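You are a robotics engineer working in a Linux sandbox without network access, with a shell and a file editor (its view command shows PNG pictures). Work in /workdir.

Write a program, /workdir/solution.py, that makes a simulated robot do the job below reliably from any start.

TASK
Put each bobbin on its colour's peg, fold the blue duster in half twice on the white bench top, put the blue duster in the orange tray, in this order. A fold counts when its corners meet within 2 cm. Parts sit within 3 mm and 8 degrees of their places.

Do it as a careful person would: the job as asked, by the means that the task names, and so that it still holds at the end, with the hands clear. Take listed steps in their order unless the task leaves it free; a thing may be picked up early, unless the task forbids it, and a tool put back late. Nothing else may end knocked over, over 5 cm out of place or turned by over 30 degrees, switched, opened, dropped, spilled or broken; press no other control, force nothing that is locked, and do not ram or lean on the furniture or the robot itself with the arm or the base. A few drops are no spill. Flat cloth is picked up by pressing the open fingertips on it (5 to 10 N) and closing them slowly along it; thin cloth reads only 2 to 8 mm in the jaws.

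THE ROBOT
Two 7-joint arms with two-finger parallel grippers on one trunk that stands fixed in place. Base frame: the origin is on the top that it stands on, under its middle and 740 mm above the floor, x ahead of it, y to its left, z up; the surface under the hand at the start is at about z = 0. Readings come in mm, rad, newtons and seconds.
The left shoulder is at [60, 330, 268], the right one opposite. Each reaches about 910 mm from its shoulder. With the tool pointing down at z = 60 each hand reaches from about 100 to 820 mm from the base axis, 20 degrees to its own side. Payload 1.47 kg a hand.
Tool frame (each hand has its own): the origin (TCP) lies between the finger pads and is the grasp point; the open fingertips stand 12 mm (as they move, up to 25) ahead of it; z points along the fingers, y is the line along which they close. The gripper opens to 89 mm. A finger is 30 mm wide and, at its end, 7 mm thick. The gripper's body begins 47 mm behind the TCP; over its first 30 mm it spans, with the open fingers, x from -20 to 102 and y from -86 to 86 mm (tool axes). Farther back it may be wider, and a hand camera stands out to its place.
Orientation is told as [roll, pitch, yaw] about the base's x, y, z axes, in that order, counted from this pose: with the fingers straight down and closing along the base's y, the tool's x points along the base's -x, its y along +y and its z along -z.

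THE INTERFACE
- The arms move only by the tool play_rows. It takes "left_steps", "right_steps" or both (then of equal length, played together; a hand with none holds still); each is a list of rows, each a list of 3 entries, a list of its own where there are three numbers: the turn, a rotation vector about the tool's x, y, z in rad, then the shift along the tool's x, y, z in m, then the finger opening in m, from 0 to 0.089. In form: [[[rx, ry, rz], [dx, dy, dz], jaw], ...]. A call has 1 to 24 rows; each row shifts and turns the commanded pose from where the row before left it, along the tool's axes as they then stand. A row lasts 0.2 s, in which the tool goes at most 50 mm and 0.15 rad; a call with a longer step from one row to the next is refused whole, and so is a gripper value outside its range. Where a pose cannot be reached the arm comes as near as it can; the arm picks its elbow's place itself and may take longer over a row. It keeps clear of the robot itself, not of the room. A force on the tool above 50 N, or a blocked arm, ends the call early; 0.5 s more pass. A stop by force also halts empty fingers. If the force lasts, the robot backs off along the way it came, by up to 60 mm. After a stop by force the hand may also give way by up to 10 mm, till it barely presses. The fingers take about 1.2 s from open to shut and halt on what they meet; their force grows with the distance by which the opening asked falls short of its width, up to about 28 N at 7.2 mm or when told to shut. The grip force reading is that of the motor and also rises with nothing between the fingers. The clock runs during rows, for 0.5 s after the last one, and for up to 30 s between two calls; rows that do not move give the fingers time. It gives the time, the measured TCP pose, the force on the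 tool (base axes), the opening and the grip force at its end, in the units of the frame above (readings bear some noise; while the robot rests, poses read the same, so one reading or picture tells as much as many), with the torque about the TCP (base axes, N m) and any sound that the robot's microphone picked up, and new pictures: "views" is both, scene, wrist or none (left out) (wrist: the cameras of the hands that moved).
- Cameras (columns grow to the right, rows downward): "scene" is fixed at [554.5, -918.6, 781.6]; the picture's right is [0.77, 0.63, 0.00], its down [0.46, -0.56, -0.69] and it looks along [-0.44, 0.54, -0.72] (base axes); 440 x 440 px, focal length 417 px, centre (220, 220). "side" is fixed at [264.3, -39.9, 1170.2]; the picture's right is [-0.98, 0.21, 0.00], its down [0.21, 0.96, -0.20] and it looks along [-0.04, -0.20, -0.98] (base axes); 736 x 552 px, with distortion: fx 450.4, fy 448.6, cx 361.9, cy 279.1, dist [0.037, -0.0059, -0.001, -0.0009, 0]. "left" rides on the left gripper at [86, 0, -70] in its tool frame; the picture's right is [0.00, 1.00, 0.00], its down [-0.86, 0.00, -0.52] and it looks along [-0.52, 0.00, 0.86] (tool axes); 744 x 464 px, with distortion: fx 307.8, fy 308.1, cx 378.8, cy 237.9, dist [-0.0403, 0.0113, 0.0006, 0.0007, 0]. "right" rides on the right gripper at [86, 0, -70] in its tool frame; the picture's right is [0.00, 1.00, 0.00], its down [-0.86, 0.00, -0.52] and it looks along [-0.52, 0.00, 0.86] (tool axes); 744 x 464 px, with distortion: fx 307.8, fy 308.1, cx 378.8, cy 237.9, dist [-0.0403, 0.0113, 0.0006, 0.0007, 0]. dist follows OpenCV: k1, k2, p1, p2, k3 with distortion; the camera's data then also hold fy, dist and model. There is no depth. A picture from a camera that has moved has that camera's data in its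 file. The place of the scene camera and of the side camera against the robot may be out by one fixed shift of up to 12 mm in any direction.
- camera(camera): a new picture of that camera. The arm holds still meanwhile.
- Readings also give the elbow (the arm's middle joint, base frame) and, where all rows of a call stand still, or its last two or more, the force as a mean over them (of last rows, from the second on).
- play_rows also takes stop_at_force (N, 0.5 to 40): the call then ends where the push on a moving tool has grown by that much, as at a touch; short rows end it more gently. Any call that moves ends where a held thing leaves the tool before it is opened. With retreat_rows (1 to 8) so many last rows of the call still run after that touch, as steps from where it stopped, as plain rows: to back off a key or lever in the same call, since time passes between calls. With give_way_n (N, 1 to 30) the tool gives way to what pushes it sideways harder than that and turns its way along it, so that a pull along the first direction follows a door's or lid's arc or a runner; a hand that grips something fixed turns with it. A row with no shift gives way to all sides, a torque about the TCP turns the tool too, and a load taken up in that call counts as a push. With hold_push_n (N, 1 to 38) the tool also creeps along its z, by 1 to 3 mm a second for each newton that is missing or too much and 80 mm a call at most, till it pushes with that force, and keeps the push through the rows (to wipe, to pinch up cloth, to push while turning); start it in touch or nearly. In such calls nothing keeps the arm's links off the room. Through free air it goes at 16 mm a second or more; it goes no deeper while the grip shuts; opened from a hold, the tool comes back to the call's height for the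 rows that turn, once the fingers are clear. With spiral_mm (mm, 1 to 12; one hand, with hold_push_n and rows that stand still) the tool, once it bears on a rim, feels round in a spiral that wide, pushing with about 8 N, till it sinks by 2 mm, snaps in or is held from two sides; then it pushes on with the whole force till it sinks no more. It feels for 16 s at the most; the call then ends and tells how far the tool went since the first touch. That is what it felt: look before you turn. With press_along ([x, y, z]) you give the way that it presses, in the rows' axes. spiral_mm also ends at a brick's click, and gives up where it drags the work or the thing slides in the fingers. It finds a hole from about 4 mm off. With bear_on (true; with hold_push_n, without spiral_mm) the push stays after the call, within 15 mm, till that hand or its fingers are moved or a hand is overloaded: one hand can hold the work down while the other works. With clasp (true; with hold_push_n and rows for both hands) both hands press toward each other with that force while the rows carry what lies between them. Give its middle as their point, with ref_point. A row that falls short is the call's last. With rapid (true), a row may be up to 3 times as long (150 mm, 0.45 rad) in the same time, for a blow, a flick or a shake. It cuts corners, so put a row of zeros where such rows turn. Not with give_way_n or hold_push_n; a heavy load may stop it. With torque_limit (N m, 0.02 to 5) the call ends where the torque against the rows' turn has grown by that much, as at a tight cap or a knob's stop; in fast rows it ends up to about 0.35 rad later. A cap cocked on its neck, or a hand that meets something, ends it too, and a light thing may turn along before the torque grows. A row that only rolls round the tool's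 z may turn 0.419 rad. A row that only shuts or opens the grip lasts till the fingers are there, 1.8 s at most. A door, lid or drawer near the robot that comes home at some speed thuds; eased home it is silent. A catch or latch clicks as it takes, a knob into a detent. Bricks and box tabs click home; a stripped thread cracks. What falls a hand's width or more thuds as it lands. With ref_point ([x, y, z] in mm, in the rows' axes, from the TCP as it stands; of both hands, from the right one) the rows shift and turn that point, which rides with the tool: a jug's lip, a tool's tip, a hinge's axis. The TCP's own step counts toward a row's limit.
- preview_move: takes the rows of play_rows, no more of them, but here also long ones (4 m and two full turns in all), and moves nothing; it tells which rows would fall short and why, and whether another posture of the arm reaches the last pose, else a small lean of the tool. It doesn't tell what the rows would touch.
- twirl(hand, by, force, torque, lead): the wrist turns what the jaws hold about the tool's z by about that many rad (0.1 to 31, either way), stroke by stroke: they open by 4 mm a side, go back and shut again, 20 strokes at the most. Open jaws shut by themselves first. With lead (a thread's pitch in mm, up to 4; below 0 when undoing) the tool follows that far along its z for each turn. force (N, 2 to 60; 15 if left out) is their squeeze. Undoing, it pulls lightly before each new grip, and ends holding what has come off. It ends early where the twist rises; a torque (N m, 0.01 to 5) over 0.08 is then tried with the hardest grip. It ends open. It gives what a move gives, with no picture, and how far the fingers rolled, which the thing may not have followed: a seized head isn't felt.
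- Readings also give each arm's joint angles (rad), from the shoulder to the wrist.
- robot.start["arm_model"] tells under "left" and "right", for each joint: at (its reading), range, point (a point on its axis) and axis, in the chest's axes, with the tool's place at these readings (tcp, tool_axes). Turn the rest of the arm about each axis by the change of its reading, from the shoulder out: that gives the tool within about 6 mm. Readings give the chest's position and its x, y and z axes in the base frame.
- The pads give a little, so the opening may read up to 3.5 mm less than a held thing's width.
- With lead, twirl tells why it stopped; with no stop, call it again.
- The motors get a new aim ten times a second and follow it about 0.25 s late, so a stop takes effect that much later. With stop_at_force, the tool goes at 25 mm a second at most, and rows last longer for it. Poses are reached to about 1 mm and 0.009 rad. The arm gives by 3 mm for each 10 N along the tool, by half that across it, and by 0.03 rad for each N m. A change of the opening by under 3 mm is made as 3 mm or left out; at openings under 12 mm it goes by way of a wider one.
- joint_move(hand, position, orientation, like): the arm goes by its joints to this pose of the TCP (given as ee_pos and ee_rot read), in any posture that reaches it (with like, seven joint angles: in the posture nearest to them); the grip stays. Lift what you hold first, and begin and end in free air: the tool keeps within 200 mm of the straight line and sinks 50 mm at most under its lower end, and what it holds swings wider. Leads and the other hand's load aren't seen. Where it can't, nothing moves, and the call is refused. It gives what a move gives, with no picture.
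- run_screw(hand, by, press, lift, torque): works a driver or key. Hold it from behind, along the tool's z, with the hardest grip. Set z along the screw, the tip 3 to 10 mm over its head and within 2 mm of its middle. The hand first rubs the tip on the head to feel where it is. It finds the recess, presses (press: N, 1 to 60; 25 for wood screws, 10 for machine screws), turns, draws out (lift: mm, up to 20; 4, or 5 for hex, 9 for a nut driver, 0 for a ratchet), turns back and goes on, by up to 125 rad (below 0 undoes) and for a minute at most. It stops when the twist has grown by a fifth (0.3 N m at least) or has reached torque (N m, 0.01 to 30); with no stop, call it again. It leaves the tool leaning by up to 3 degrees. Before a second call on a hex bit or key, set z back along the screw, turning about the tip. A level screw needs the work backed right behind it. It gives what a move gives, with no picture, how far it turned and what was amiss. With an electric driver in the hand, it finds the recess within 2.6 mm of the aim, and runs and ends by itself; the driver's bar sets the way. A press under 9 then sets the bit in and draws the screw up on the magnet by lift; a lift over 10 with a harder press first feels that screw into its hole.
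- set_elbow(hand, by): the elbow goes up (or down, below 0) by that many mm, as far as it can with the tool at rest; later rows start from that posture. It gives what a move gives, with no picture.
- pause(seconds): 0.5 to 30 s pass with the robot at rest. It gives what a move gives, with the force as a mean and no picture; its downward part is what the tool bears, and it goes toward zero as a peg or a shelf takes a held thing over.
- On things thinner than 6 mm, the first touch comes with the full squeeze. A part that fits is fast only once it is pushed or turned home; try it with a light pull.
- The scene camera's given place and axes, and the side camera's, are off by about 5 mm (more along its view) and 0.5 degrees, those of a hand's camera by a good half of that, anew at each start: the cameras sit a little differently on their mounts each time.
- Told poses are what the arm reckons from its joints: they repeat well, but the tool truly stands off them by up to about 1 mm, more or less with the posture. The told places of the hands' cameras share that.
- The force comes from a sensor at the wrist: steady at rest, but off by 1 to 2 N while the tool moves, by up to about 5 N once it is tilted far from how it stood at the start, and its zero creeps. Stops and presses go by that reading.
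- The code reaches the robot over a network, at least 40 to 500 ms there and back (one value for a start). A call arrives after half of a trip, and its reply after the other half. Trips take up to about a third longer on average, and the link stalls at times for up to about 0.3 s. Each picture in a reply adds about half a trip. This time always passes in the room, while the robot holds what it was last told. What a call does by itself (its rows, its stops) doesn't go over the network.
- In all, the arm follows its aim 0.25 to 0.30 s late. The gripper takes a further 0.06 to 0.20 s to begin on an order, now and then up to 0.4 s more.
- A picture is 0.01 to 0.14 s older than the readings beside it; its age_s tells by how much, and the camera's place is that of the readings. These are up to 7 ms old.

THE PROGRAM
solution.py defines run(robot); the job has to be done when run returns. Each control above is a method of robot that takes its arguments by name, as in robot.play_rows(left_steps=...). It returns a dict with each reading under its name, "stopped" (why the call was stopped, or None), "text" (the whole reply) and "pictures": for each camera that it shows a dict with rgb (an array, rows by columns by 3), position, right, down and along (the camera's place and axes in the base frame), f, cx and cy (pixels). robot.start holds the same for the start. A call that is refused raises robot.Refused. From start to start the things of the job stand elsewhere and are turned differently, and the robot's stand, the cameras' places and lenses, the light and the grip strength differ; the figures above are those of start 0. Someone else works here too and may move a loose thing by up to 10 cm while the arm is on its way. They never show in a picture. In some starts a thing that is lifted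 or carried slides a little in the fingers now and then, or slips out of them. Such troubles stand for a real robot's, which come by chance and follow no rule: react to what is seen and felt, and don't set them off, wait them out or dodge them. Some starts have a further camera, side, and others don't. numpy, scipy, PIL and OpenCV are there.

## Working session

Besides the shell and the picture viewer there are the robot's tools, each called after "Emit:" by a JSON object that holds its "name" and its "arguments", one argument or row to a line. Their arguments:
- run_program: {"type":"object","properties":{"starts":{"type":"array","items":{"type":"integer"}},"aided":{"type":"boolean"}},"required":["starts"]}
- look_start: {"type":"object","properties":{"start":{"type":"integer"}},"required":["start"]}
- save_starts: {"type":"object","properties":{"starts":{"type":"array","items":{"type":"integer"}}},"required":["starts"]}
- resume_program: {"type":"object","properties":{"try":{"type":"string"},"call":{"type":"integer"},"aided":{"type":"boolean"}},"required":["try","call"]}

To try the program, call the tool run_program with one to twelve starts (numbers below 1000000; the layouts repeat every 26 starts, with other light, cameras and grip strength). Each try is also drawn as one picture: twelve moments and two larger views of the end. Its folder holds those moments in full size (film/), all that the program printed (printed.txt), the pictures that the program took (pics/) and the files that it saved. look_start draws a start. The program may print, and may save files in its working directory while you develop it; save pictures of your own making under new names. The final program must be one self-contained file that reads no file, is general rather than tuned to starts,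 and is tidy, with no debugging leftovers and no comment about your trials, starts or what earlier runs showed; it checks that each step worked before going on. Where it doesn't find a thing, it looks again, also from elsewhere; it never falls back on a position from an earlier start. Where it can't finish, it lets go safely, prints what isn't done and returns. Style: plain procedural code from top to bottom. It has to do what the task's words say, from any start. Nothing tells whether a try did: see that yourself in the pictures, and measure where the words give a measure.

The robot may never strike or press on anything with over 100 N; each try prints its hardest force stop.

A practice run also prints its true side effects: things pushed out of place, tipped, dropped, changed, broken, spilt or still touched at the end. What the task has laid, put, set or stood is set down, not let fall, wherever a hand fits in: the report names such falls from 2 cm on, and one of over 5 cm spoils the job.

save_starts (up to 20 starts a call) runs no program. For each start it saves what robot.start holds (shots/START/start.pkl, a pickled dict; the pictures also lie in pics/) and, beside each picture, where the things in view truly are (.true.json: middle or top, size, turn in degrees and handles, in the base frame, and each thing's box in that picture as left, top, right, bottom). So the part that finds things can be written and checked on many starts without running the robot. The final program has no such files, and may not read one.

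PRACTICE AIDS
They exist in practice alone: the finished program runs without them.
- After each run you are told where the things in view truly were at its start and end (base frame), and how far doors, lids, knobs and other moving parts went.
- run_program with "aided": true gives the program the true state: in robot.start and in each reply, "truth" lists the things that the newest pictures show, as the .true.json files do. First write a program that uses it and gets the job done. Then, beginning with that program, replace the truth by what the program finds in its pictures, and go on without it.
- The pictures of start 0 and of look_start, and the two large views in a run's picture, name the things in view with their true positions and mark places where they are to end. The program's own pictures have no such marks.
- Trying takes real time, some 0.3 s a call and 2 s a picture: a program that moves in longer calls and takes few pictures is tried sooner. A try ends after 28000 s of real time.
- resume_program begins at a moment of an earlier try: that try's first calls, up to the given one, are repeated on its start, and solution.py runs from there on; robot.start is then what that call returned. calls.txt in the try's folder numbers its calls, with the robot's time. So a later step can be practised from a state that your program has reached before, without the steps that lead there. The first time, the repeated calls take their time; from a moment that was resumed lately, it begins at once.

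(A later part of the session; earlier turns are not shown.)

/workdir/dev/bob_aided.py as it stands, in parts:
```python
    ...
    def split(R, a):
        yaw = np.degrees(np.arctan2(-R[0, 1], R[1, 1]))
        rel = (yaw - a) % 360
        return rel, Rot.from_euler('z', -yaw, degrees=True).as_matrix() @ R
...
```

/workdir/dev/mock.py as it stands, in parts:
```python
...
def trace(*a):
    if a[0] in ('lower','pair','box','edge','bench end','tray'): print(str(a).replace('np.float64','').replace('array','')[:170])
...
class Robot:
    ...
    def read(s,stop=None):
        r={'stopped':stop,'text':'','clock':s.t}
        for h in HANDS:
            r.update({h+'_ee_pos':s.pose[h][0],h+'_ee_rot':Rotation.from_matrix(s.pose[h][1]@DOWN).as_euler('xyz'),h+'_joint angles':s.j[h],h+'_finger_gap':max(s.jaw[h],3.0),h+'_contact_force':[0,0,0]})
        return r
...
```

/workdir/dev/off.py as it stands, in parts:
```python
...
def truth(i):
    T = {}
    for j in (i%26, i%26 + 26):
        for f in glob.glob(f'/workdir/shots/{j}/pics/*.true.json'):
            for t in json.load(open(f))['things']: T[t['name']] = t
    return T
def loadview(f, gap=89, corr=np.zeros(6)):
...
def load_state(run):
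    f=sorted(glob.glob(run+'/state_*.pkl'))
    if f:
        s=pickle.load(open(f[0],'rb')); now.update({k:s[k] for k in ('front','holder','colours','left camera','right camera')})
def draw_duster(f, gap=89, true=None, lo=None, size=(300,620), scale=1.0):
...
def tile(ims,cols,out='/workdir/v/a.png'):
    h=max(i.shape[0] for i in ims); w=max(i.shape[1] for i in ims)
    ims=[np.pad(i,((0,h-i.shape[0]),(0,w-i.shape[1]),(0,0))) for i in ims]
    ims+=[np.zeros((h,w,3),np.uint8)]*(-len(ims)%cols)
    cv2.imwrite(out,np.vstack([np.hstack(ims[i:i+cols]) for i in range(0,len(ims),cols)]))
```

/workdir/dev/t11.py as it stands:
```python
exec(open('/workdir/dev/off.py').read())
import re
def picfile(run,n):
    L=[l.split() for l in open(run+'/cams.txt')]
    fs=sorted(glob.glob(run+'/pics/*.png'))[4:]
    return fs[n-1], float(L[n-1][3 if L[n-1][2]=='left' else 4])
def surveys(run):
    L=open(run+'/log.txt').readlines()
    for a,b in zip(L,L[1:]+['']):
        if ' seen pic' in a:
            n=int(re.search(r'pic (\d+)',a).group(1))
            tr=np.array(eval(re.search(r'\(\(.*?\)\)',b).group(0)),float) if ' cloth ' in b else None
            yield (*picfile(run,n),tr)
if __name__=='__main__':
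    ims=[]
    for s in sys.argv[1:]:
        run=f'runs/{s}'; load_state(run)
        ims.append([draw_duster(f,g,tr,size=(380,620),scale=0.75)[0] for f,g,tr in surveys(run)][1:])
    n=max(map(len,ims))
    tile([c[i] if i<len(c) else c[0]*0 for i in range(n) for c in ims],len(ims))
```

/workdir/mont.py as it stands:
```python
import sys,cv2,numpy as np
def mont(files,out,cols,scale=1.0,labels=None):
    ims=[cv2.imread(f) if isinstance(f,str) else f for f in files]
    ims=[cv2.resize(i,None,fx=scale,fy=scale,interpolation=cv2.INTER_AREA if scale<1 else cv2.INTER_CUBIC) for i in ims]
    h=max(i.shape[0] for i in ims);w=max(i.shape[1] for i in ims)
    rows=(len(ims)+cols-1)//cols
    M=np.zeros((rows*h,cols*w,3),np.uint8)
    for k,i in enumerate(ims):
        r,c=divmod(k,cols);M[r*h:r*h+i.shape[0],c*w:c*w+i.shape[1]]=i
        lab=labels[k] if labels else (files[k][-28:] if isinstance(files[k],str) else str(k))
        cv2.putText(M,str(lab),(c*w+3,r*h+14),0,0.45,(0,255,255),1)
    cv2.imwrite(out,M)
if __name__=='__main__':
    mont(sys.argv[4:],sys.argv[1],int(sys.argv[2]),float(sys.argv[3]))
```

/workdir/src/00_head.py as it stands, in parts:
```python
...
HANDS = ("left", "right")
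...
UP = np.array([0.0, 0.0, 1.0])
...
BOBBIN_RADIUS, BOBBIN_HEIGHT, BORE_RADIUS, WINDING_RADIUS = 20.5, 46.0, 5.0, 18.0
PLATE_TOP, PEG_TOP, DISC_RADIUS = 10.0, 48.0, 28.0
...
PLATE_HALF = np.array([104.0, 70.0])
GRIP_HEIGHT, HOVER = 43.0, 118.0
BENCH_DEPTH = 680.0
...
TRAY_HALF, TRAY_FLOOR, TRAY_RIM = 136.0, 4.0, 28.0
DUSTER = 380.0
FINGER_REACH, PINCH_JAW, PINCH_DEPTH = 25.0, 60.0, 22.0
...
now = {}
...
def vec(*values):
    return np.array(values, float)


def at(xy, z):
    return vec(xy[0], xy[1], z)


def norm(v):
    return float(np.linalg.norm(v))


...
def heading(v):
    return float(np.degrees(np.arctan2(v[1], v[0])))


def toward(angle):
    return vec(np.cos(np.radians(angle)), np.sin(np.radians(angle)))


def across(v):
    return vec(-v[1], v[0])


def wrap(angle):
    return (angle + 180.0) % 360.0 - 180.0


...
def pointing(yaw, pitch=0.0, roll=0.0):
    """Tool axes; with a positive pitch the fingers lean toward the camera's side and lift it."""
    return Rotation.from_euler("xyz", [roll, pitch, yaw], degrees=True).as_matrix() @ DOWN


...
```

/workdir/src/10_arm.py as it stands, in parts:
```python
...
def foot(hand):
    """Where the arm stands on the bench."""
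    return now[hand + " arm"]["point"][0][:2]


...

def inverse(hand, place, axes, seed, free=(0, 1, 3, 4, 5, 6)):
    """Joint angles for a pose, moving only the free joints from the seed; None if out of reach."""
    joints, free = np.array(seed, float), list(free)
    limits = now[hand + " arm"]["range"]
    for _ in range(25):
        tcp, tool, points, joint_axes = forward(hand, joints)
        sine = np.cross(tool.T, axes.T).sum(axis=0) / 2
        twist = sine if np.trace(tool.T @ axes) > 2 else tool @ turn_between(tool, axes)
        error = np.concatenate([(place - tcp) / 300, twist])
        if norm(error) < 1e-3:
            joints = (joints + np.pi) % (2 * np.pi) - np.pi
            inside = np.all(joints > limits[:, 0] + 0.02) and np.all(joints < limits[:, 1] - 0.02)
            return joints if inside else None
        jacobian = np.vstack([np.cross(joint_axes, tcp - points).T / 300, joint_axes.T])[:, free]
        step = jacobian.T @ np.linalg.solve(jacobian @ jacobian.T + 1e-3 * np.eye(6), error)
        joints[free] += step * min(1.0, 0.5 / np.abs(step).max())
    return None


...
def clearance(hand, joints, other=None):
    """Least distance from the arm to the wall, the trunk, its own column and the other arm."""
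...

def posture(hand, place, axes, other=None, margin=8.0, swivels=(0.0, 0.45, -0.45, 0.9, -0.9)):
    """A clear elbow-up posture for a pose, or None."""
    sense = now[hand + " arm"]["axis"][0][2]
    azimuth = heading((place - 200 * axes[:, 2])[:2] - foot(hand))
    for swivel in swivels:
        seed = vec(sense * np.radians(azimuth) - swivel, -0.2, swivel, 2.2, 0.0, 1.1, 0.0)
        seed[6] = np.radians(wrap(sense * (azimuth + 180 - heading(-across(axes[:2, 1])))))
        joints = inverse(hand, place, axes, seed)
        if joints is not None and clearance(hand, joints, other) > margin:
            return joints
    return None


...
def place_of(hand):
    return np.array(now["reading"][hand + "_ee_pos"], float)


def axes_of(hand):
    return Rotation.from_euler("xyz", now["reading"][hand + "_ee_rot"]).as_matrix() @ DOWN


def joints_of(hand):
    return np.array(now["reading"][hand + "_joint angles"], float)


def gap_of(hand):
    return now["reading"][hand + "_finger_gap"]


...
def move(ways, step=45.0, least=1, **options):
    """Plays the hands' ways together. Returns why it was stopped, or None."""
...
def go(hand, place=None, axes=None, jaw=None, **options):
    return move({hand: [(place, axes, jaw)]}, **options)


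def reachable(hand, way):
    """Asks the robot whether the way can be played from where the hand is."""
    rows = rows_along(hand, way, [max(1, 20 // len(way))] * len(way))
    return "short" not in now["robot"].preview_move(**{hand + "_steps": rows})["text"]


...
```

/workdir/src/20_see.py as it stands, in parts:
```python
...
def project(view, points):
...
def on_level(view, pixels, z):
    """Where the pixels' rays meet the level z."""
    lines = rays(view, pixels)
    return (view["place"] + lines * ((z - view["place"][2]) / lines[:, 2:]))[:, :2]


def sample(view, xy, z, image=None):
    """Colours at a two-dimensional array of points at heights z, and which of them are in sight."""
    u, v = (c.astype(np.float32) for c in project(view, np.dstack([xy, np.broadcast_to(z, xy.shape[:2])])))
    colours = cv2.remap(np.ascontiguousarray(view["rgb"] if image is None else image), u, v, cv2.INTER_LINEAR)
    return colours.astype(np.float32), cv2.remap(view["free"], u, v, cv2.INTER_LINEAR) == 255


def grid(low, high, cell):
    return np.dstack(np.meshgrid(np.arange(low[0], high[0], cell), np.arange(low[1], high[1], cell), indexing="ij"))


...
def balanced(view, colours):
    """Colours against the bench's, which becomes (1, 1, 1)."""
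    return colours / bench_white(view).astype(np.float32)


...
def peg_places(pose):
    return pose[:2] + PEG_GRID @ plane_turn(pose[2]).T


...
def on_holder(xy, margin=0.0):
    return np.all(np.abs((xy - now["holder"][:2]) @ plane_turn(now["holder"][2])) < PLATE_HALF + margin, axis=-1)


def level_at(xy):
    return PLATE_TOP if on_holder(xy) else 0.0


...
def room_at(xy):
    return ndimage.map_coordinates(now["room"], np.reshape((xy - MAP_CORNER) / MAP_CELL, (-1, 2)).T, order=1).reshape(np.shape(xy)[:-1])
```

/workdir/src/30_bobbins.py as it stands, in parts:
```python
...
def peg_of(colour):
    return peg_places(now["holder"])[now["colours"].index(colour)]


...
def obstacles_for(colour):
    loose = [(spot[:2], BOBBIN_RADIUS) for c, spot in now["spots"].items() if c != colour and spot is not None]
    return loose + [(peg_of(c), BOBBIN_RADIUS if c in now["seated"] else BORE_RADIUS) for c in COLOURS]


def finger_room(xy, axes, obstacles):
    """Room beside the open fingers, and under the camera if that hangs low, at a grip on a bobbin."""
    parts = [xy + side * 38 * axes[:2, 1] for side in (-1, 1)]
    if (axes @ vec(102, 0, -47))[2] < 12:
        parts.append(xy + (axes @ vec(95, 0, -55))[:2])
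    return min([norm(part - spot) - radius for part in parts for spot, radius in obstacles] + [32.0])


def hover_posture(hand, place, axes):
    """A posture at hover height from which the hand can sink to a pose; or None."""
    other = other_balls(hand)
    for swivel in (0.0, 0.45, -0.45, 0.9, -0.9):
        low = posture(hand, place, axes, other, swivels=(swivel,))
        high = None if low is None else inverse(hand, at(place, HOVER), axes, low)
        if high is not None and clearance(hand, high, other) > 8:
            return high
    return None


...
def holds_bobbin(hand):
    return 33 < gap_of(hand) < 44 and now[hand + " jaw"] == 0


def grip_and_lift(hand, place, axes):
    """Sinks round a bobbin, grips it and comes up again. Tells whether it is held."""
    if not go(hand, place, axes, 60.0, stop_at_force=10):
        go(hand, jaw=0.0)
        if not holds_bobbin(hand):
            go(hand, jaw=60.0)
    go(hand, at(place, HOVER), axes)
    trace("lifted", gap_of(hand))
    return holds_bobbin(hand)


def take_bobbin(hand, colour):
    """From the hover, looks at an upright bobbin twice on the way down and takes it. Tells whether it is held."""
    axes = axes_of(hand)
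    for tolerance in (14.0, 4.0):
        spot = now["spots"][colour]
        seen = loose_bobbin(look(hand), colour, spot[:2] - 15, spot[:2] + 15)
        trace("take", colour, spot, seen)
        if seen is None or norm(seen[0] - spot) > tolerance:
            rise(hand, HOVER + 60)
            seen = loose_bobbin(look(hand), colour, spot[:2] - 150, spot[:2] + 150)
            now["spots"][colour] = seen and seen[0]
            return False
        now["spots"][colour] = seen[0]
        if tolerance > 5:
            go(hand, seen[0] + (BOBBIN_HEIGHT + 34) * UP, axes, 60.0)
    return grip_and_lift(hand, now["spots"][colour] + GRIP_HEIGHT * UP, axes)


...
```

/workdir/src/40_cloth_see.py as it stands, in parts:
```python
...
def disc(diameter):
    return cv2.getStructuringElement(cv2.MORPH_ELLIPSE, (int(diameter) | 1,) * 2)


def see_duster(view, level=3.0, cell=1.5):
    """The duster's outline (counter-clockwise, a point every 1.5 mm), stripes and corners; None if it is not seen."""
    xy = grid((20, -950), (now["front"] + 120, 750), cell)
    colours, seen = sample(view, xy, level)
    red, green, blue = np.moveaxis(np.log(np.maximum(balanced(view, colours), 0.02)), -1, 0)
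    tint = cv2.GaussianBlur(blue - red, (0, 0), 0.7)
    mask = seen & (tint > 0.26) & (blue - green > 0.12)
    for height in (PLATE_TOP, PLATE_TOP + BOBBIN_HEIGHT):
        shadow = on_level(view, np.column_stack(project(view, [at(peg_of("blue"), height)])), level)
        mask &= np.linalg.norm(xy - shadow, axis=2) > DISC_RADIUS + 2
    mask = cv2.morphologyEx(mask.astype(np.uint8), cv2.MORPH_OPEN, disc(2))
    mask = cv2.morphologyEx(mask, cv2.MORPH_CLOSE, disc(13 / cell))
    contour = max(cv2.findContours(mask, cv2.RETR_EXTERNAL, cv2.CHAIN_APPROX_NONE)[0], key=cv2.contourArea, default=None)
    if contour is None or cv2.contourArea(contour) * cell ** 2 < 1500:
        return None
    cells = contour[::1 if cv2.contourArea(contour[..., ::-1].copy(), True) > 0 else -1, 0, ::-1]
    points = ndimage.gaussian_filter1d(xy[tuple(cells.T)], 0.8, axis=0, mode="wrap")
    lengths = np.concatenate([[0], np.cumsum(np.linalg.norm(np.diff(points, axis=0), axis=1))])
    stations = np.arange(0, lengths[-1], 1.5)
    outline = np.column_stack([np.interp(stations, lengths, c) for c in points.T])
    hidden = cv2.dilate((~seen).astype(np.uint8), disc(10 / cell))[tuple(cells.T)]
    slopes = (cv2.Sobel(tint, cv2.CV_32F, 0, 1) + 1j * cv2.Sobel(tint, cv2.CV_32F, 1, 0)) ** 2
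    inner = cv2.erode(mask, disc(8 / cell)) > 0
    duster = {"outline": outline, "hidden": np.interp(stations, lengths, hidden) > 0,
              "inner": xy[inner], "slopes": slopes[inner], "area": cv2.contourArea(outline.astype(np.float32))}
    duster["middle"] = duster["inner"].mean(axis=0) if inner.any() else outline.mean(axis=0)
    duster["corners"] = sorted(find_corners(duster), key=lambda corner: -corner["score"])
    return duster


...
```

```bash
cd /workdir; cat > dev/t13.py <<'E'
exec(open('/workdir/dev/off.py').read())
import time
_p=posture
def hp(hand,place,axes,swivels):
    for swivel in swivels:
        low = _p(hand, place, axes, None, swivels=(swivel,))
        high = None if low is None else inverse(hand, at(place, HOVER), axes, low)
        if high is not None and clearance(hand, high, None) > 8: return True
    return False
def feas(hand,spot,pitch,sw):
    o=heading(spot[:2]-foot(hand))+180
    return any(hp(hand,spot+GRIP_HEIGHT*UP,pointing(o+t,pitch),sw) for t in (0,45,-45,90,-90,135,-135))
for i in range(26):
    T=truth(i); h=T['bobbin holder']; tr=T.get('orange tray',{'centre':[310]})['centre'][0]
    now['front']=450.0 if tr<300 else 500.0
    pose=vec(*h['centre'][:2],h['yaw'])
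    out=[]
    for p in peg_places(pose):
        ok=[pi for pi in (0,-8,-15,-22,-26,15) if feas('right',at(p,10),pi,(0.0,))]
        if 0 not in ok: out.append((p.round().astype(int).tolist(),ok or ('SW',[pi for pi in (0,-8,-15,-22,-26,15) if feas('right',at(p,10),pi,(0.45,-0.45,0.9,-0.9))]) ))
    print(i,[o for o in out if o[1][0]=='SW' or o[1][0]<-15],len(out))
E
time python3 dev/t13.py
```

```text
0 [] 4
1 [] 1
2 [] 1
3 [([40, -442], [-22, -26])] 4
4 [] 2
5 [] 3
6 [] 2
7 [] 0
8 [([25, -441], [-22, -26])] 5
9 [] 0
10 [([65, -455], [-22, -26])] 3
11 [] 0
12 [] 2
13 [] 2
14 [] 1
15 [([103, -210], [-22, -26]), ([35, -206], [-22, -26])] 5
16 [([36, -468], [-22, -26])] 3
17 [] 2
18 [] 2
19 [] 2
20 [] 3
21 [] 3
22 [] 1
23 [([54, -468], [-22, -26]), ([117, -443], [-22, -26])] 5
24 [] 1
25 [] 1
real	0m3.488s
user	0m3.616s
sys	0m0.044s
```

```bash
cd /workdir; cat > dev/t14.py <<'E'
exec(open('/workdir/dev/t11.py').read().split("if __name__")[0])
def pic_of_call(run,c):
    L=[l.split() for l in open(run+'/cams.txt')]
    n=[int(l[0]) for l in L if int(l[1])<=c and l[2] in HANDS][-1]
    return picfile(run,n)
if __name__=='__main__':
  ims=[]
  for a in sys.argv[1:]:
    s,c=a.split(':'); run='runs/'+s; load_state(run)
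    f,g=pic_of_call(run,int(c))
    v=loadview(f,g)
    ims.append(cv2.resize(cv2.imread(f),(481,300)))
    ims.append(draw_duster(f,g,lo=v['tcp'][:2]-100,size=(200,200),scale=1.5)[0])
  tile([np.hstack(ims[i:i+2]) for i in range(0,len(ims),2)],2)
E
python3 dev/t14.py 011_start29:177 011_start29:187 011_start29:211 011_start7:253 011_start26:247 011_start7:277
```

```text
(no output)
```

View /workdir/v/a.png

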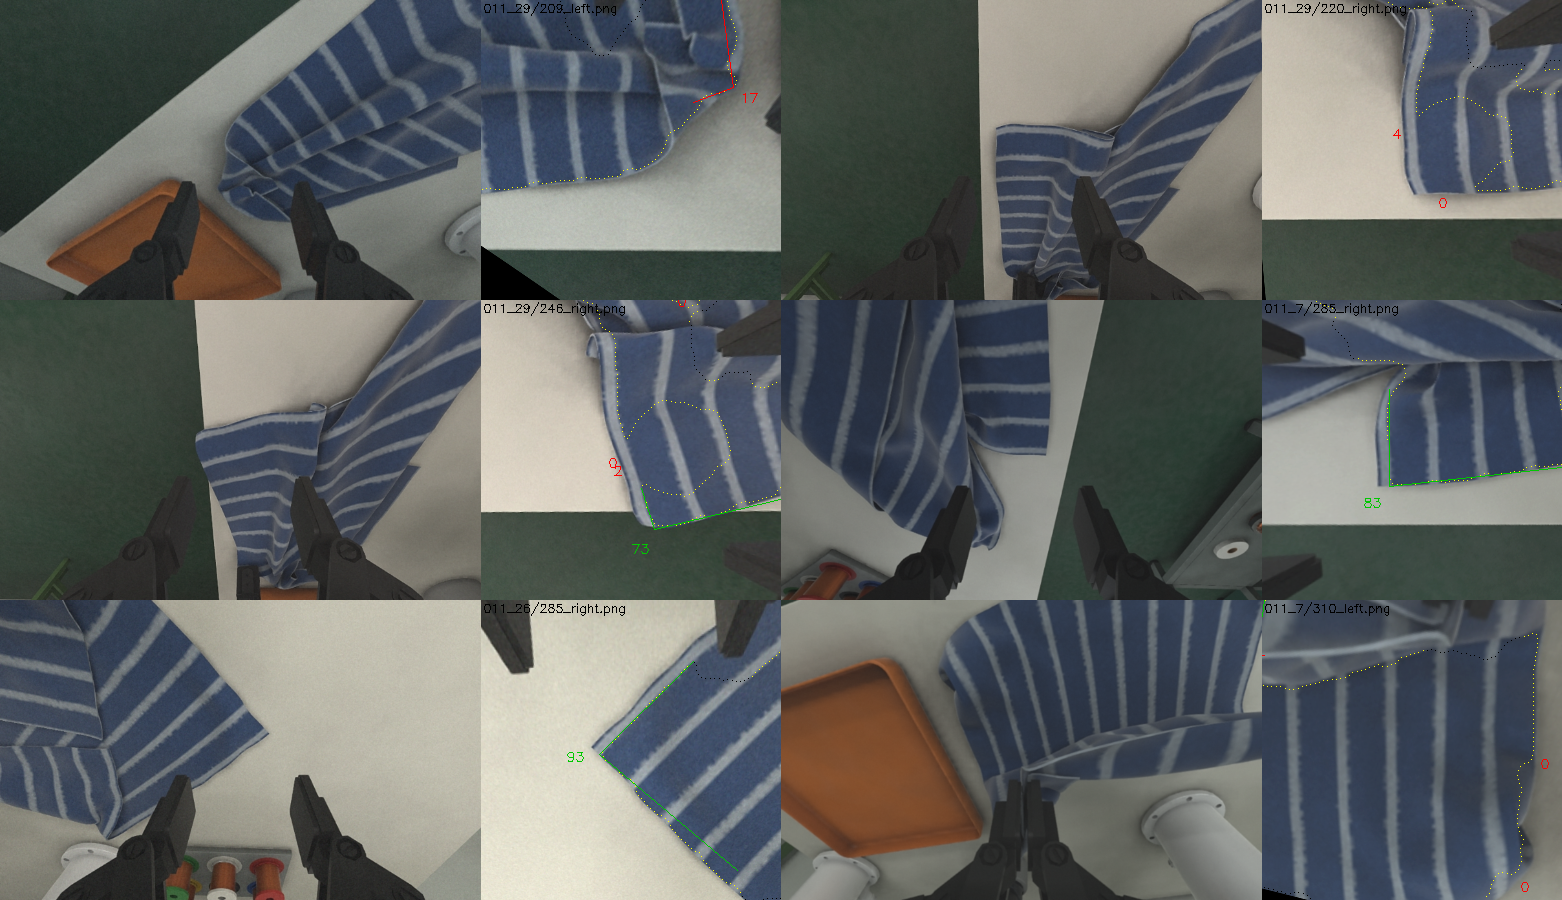

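```bash
cd /workdir; sed -n 1,75p src/20_see.py
```

```text
# ---------------------------------------------------------------- pictures

def corrected(picture, correction):
    """The picture with its camera shifted and turned, in the camera's own axes."""
    frame = np.array([picture["right"], picture["down"], picture["along"]], float).T
    return {"rgb": picture["rgb"], "told": picture, "place": np.array(picture["position"], float) + frame @ correction[:3],
            "frame": frame @ Rotation.from_rotvec(correction[3:], degrees=True).as_matrix(),
            "matrix": np.array([[picture["f"], 0, picture["cx"]], [0, picture.get("fy", picture["f"]), picture["cy"]], [0, 0, 1.0]]),
            "dist": np.array(picture.get("dist", [0.0] * 5), float)}


def look(hand):
    view = corrected(now["robot"].camera(camera=hand)["pictures"][hand], now[hand + " camera"])
    view["free"] = free_of_fingers(view, hand)
    return view


def free_of_fingers(view, hand):
    """Mask of the part of a hand camera's picture that its own fingers do not hide."""
    mask = np.full(view["rgb"].shape[:2], 255, np.uint8)
    half = gap_of(hand) / 2
    for side in (-1, 1):
        for outline in (((half - 3, 28), (half + 12, 28), (half + 19, 5), (half + 22, -22), (half - 3, -22)),
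                        ((half + 19, -8), (half + 62, -40), (half + 62, -50), (half - 3, -50), (half - 3, -20))):
            corners = np.array([(x, side * y, z) for x in (-18, 18) for y, z in outline])
            pixels = np.column_stack(project(view, corners @ axes_of(hand).T + place_of(hand)))
            cv2.fillConvexPoly(mask, cv2.convexHull(pixels[pixels[:, 0] > -9000].astype(np.int32)), 0)
    mask[-22:] = 0
    return mask


def project(view, points):
    local = (np.asarray(points, float) - view["place"]) @ view["frame"]
    depth = np.maximum(local[..., 2], 1e-3)
    x, y = local[..., 0] / depth, local[..., 1] / depth
    square = np.minimum(x * x + y * y, 9.0)
    k1, k2, p1, p2, k3 = view["dist"]
    radial = 1 + square * (k1 + square * (k2 + square * k3))
    u = view["matrix"][0, 0] * (x * radial + 2 * p1 * x * y + p2 * (square + 2 * x * x)) + view["matrix"][0, 2]
    v = view["matrix"][1, 1] * (y * radial + p1 * (square + 2 * y * y) + 2 * p2 * x * y) + view["matrix"][1, 2]
    return np.where(square < 9, u, -9999.0), np.where(square < 9, v, -9999.0)


def rays(view, pixels):
    flat = cv2.undistortPoints(np.asarray(pixels, float).reshape(-1, 1, 2), view["matrix"], view["dist"]).reshape(-1, 2)
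    return np.column_stack([flat, np.ones(len(flat))]) @ view["frame"].T


def on_level(view, pixels, z):
    """Where the pixels' rays meet the level z."""
    lines = rays(view, pixels)
    return (view["place"] + lines * ((z - view["place"][2]) / lines[:, 2:]))[:, :2]


def sample(view, xy, z, image=None):
    """Colours at a two-dimensional array of points at heights z, and which of them are in sight."""
    u, v = (c.astype(np.float32) for c in project(view, np.dstack([xy, np.broadcast_to(z, xy.shape[:2])])))
    colours = cv2.remap(np.ascontiguousarray(view["rgb"] if image is None else image), u, v, cv2.INTER_LINEAR)
    return colours.astype(np.float32), cv2.remap(view["free"], u, v, cv2.INTER_LINEAR) == 255


def grid(low, high, cell):
    return np.dstack(np.meshgrid(np.arange(low[0], high[0], cell), np.arange(low[1], high[1], cell), indexing="ij"))


def bench_white(view):
    """The colour that the bench has in this picture."""
    if "white" not in view:
        colours, seen = sample(view, grid((-150, -900), (now["front"] - 20, 700), 12.0), 0)
        colours = colours[seen & (colours.min(axis=2) > 0.75 * colours.max(axis=2)) & (colours.max(axis=2) > 70)]
        view["white"] = np.median(colours, axis=0) if len(colours) > 20 else vec(150, 150, 150)
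    return view["white"]
```

```bash
cd /workdir; cat > dev/t15.py <<'E'
exec(open('/workdir/dev/t14.py').read().split("if __name__=='__main__':\n  ims")[0])
ims=[]
for a in sys.argv[1:]:
    s,c=a.split(':'); run='runs/'+s; load_state(run)
    f,g=pic_of_call(run,int(c)); v=loadview(f,g)
    d=see_duster(v); mid=d['middle']
    xy=grid(mid-(200,280),mid+(200,280),1.5); c,seen=sample(v,xy,3.0)
    r,g_,b=np.moveaxis(np.log(np.maximum(balanced(v,c),0.02)),-1,0)
    q=lambda t,lo,hi: cv2.applyColorMap(np.clip((t-lo)/(hi-lo)*255,0,255).astype(np.uint8),cv2.COLORMAP_JET)
    ims+= [np.clip(c[...,::-1],0,255).astype(np.uint8), q(b-r,-0.1,0.4), q(b-g_,-0.1,0.3), q(g_,-1.5,0.2)]
tile(ims,4)
E
python3 dev/t15.py 011_start29:187 011_start7:253 011_start26:259 011_start7:277
```

```text
(no output)
```

View /workdir/v/a.png

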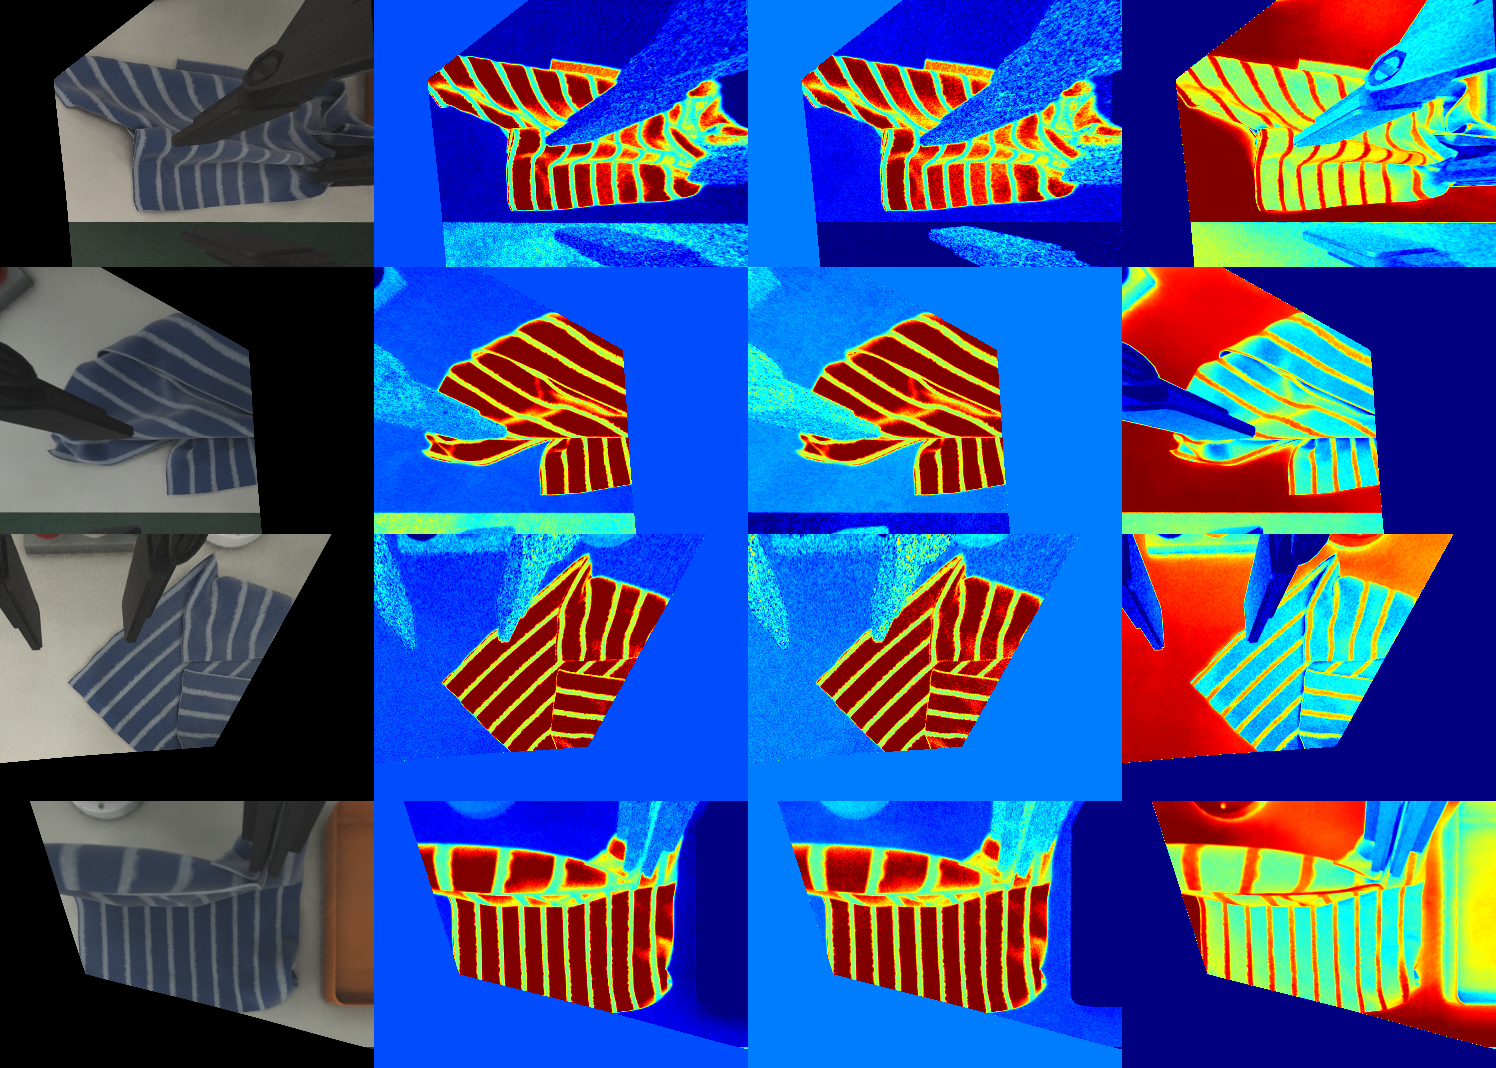

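```bash
cd /workdir; cp -r src /tmp/src_011; python3 - <<'E'
import re
def sub(f,a,b,n=1):
    s=open(f).read(); assert a in s,(f,a); open(f,'w').write(s.replace(a,b) if n==0 else s.replace(a,b,n))
sub('src/00_head.py','DUSTER = 380.0','DUSTER = 365.0')
# --- arm: no swivels, clearance in reachable
f='src/10_arm.py'
sub(f,'''def posture(hand, place, axes, other=None, margin=8.0, swivels=(0.0, 0.45, -0.45, 0.9, -0.9)):
    """A clear elbow-up posture for a pose, or None."""
    sense = now[hand + " arm"]["axis"][0][2]
    azimuth = heading((place - 200 * axes[:, 2])[:2] - foot(hand))
    for swivel in swivels:
        seed = vec(sense * np.radians(azimuth) - swivel, -0.2, swivel, 2.2, 0.0, 1.1, 0.0)
        seed[6] = np.radians(wrap(sense * (azimuth + 180 - heading(-across(axes[:2, 1])))))
        joints = inverse(hand, place, axes, seed)
        if joints is not None and clearance(hand, joints, other) > margin:
            return joints
    return None
''','''def posture(hand, place, axes, other=None, margin=8.0):
    """A clear elbow-up posture for a pose, or None."""
    sense = now[hand + " arm"]["axis"][0][2]
    azimuth = heading((place - 200 * axes[:, 2])[:2] - foot(hand))
    roll = wrap(sense * (azimuth + 180 - heading(-across(axes[:2, 1]))))
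    joints = inverse(hand, place, axes, vec(sense * np.radians(azimuth), -0.2, 0.0, 2.2, 0.0, 1.1, np.radians(roll)))
    return joints if joints is not None and clearance(hand, joints, other) > margin else None
''')
sub(f,'''def inverse(hand, place, axes, seed, free=(0, 1, 3, 4, 5, 6)):
    """Joint angles for a pose, moving only the free joints from the seed; None if out of reach."""
    joints, free = np.array(seed, float), list(free)''','''def inverse(hand, place, axes, seed):
    """Joint angles for a pose, with the elbow swung as in the seed; None if out of reach."""
    joints, free = np.array(seed, float), [0, 1, 3, 4, 5, 6]''')
sub(f,'''    """Asks the robot whether the way can be played from where the hand is."""
''','''    """Whether the way can be played from where the hand is, with the arm clear."""
    joints = inverse(hand, *way[-1][:2], joints_of(hand))
    if joints is None or clearance(hand, joints) < 3:
        return False
''')
f='src/30_bobbins.py'
sub(f,'''    for swivel in (0.0, 0.45, -0.45, 0.9, -0.9):
        low = posture(hand, place, axes, other, swivels=(swivel,))
        high = None if low is None else inverse(hand, at(place, HOVER), axes, low)
        if high is not None and clearance(hand, high, other) > 8:
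            return high
    return None
''','''    low = posture(hand, place, axes, other)
    high = None if low is None else inverse(hand, at(place, HOVER), axes, low)
    return high if high is not None and clearance(hand, high, other) > 8 else None
''')
sub(f,'''def grip_and_lift(hand, place, axes):
    """Sinks round a bobbin, grips it and comes up again. Tells whether it is held."""
    if not go(hand, place, axes, 60.0, stop_at_force=10):
        go(hand, jaw=0.0)
        if not holds_bobbin(hand):
            go(hand, jaw=60.0)
    go(hand, at(place, HOVER), axes)
    trace("lifted", gap_of(hand))
    return holds_bobbin(hand)
''','''def low_way(hand, colour):
    """Marks that take a gripped bobbin toward its peg just over the bench, as far as the way is free."""
    start, axes, obstacles = place_of(hand) + SKIM * UP, axes_of(hand), obstacles_for(colour)
    ways = []
    for aside in (0, 20, -20, 40, -40, 60, -60):
        direction, joints, end = toward(heading(peg_of(colour) - start[:2]) + aside), joints_of(hand), start
        for place in start + np.arange(12, 500, 12)[:, None] * at(direction, 0):
            joints = inverse(hand, place, axes, joints)
            if (joints is None or clearance(hand, joints) < 15 or on_holder(place[:2], 45) or room_at(place[:2]) < 30
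                    or finger_room(place[:2], axes, obstacles) < 16
                    or min(norm(place[:2] - spot) - radius for spot, radius in obstacles) < BOBBIN_RADIUS + 12):
                break
            end = min(end, place, key=lambda p: norm(p[:2] - peg_of(colour)))
        ways.append([(start, axes, None), (end, axes, None)])
    return min(ways, key=lambda way: norm(way[-1][0][:2] - peg_of(colour)))


def grip_and_lift(hand, place, axes, colour=None):
    """Sinks round a bobbin, grips it and comes up again; one bound for its peg stays low while it can. Tells whether it is held."""
    if not go(hand, place, axes, 60.0, stop_at_force=10):
        go(hand, jaw=0.0)
    if holds_bobbin(hand) and colour:
        way = low_way(hand, colour)
        trace("skim", way[0][0], way[1][0], norm(way[1][0][:2] - peg_of(colour)))
        move({hand: way}, step=20.0, least=2)
        now["spots"][colour] = at(place_of(hand), level_at(place_of(hand)[:2]))
    if not holds_bobbin(hand):
        go(hand, jaw=60.0)
    go(hand, at(place_of(hand), HOVER), axes, step=20.0)
    trace("lifted", gap_of(hand))
    return holds_bobbin(hand)
''')
sub(f,'''    return grip_and_lift(hand, now["spots"][colour] + GRIP_HEIGHT * UP, axes)''','''    return grip_and_lift(hand, now["spots"][colour] + GRIP_HEIGHT * UP, axes, colour)''')
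sub('src/00_head.py','GRIP_HEIGHT, HOVER = 43.0, 118.0','GRIP_HEIGHT, SKIM, HOVER = 43.0, 10.0, 118.0')
# --- cloth vision
f='src/40_cloth_see.py'
sub(f,'''    tint = cv2.GaussianBlur(blue - red, (0, 0), 0.7)
    mask = seen & (tint > 0.26) & (blue - green > 0.12)
    for height in (PLATE_TOP, PLATE_TOP + BOBBIN_HEIGHT):
        shadow = on_level(view, np.column_stack(project(view, [at(peg_of("blue"), height)])), level)
        mask &= np.linalg.norm(xy - shadow, axis=2) > DISC_RADIUS + 2
    mask = cv2.morphologyEx(mask.astype(np.uint8), cv2.MORPH_OPEN, disc(2))
    mask = cv2.morphologyEx(mask, cv2.MORPH_CLOSE, disc(13 / cell))
''','''    tint, chill = (cv2.GaussianBlur(blue - other, (0, 0), 0.7) for other in (red, green))
    eye, free = view["place"], seen.copy()
    for height in (PLATE_TOP, PLATE_TOP + BOBBIN_HEIGHT):
        scale = (eye[2] - level) / (eye[2] - height)
        free &= np.linalg.norm(xy - eye[:2] - scale * (peg_of("blue") - eye[:2]), axis=2) > DISC_RADIUS * scale + 2
    dark = cv2.morphologyEx((free & (tint > 0.26) & (chill > 0.12)).astype(np.uint8), cv2.MORPH_OPEN, disc(2))
    distance = cell * cv2.distanceTransform(1 - dark, cv2.DIST_L2, 3)
    bench = seen & (distance > 15) & (distance < 45) & (green > -0.6) & (np.abs(tint) < 0.15)
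    if not bench.any():
        return None
    pale = free & (distance < 13) & (tint > np.median(tint[bench]) + 0.1) & (chill > np.median(chill[bench]) + 0.055)
    mask = cv2.morphologyEx(cv2.morphologyEx(dark | pale, cv2.MORPH_OPEN, disc(2)), cv2.MORPH_CLOSE, disc(8 / cell))
''')
E
sed -n '/^def map_room/,/^def see_lying/p' src/20_see.py | head -50; grep -n "on_level" src/*.py; python3 dev/t11.py 011_start26 011_start7 011_start29
```

```text
def map_room(views):
    """Notes for each place on the bench how far it is from the nearest thing or edge."""
    xy = grid(MAP_CORNER, (now["front"] + 20, -MAP_CORNER[1]), MAP_CELL)
    bare = np.zeros(xy.shape[:2], bool)
    for view in views:
        colours, seen = sample(view, xy, 0)
        bare |= seen & is_bare(balanced(view, colours))
    bare &= (xy[..., 0] > now["front"] - BENCH_DEPTH + 20) & (xy[..., 0] < now["front"] - 10)
    for centre in (foot("left"), foot("right"), vec(0, 0)):
        bare &= np.linalg.norm(xy - centre, axis=2) > 65
    now["room"] = ndimage.distance_transform_edt(bare) * MAP_CELL


def room_at(xy):
    return ndimage.map_coordinates(now["room"], np.reshape((xy - MAP_CORNER) / MAP_CELL, (-1, 2)).T, order=1).reshape(np.shape(xy)[:-1])
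src/20_see.py:50:def on_level(view, pixels, z):
src/20_see.py:262:                points = on_level(corrected(told, values[:6]), pixels, PLATE_TOP)
```

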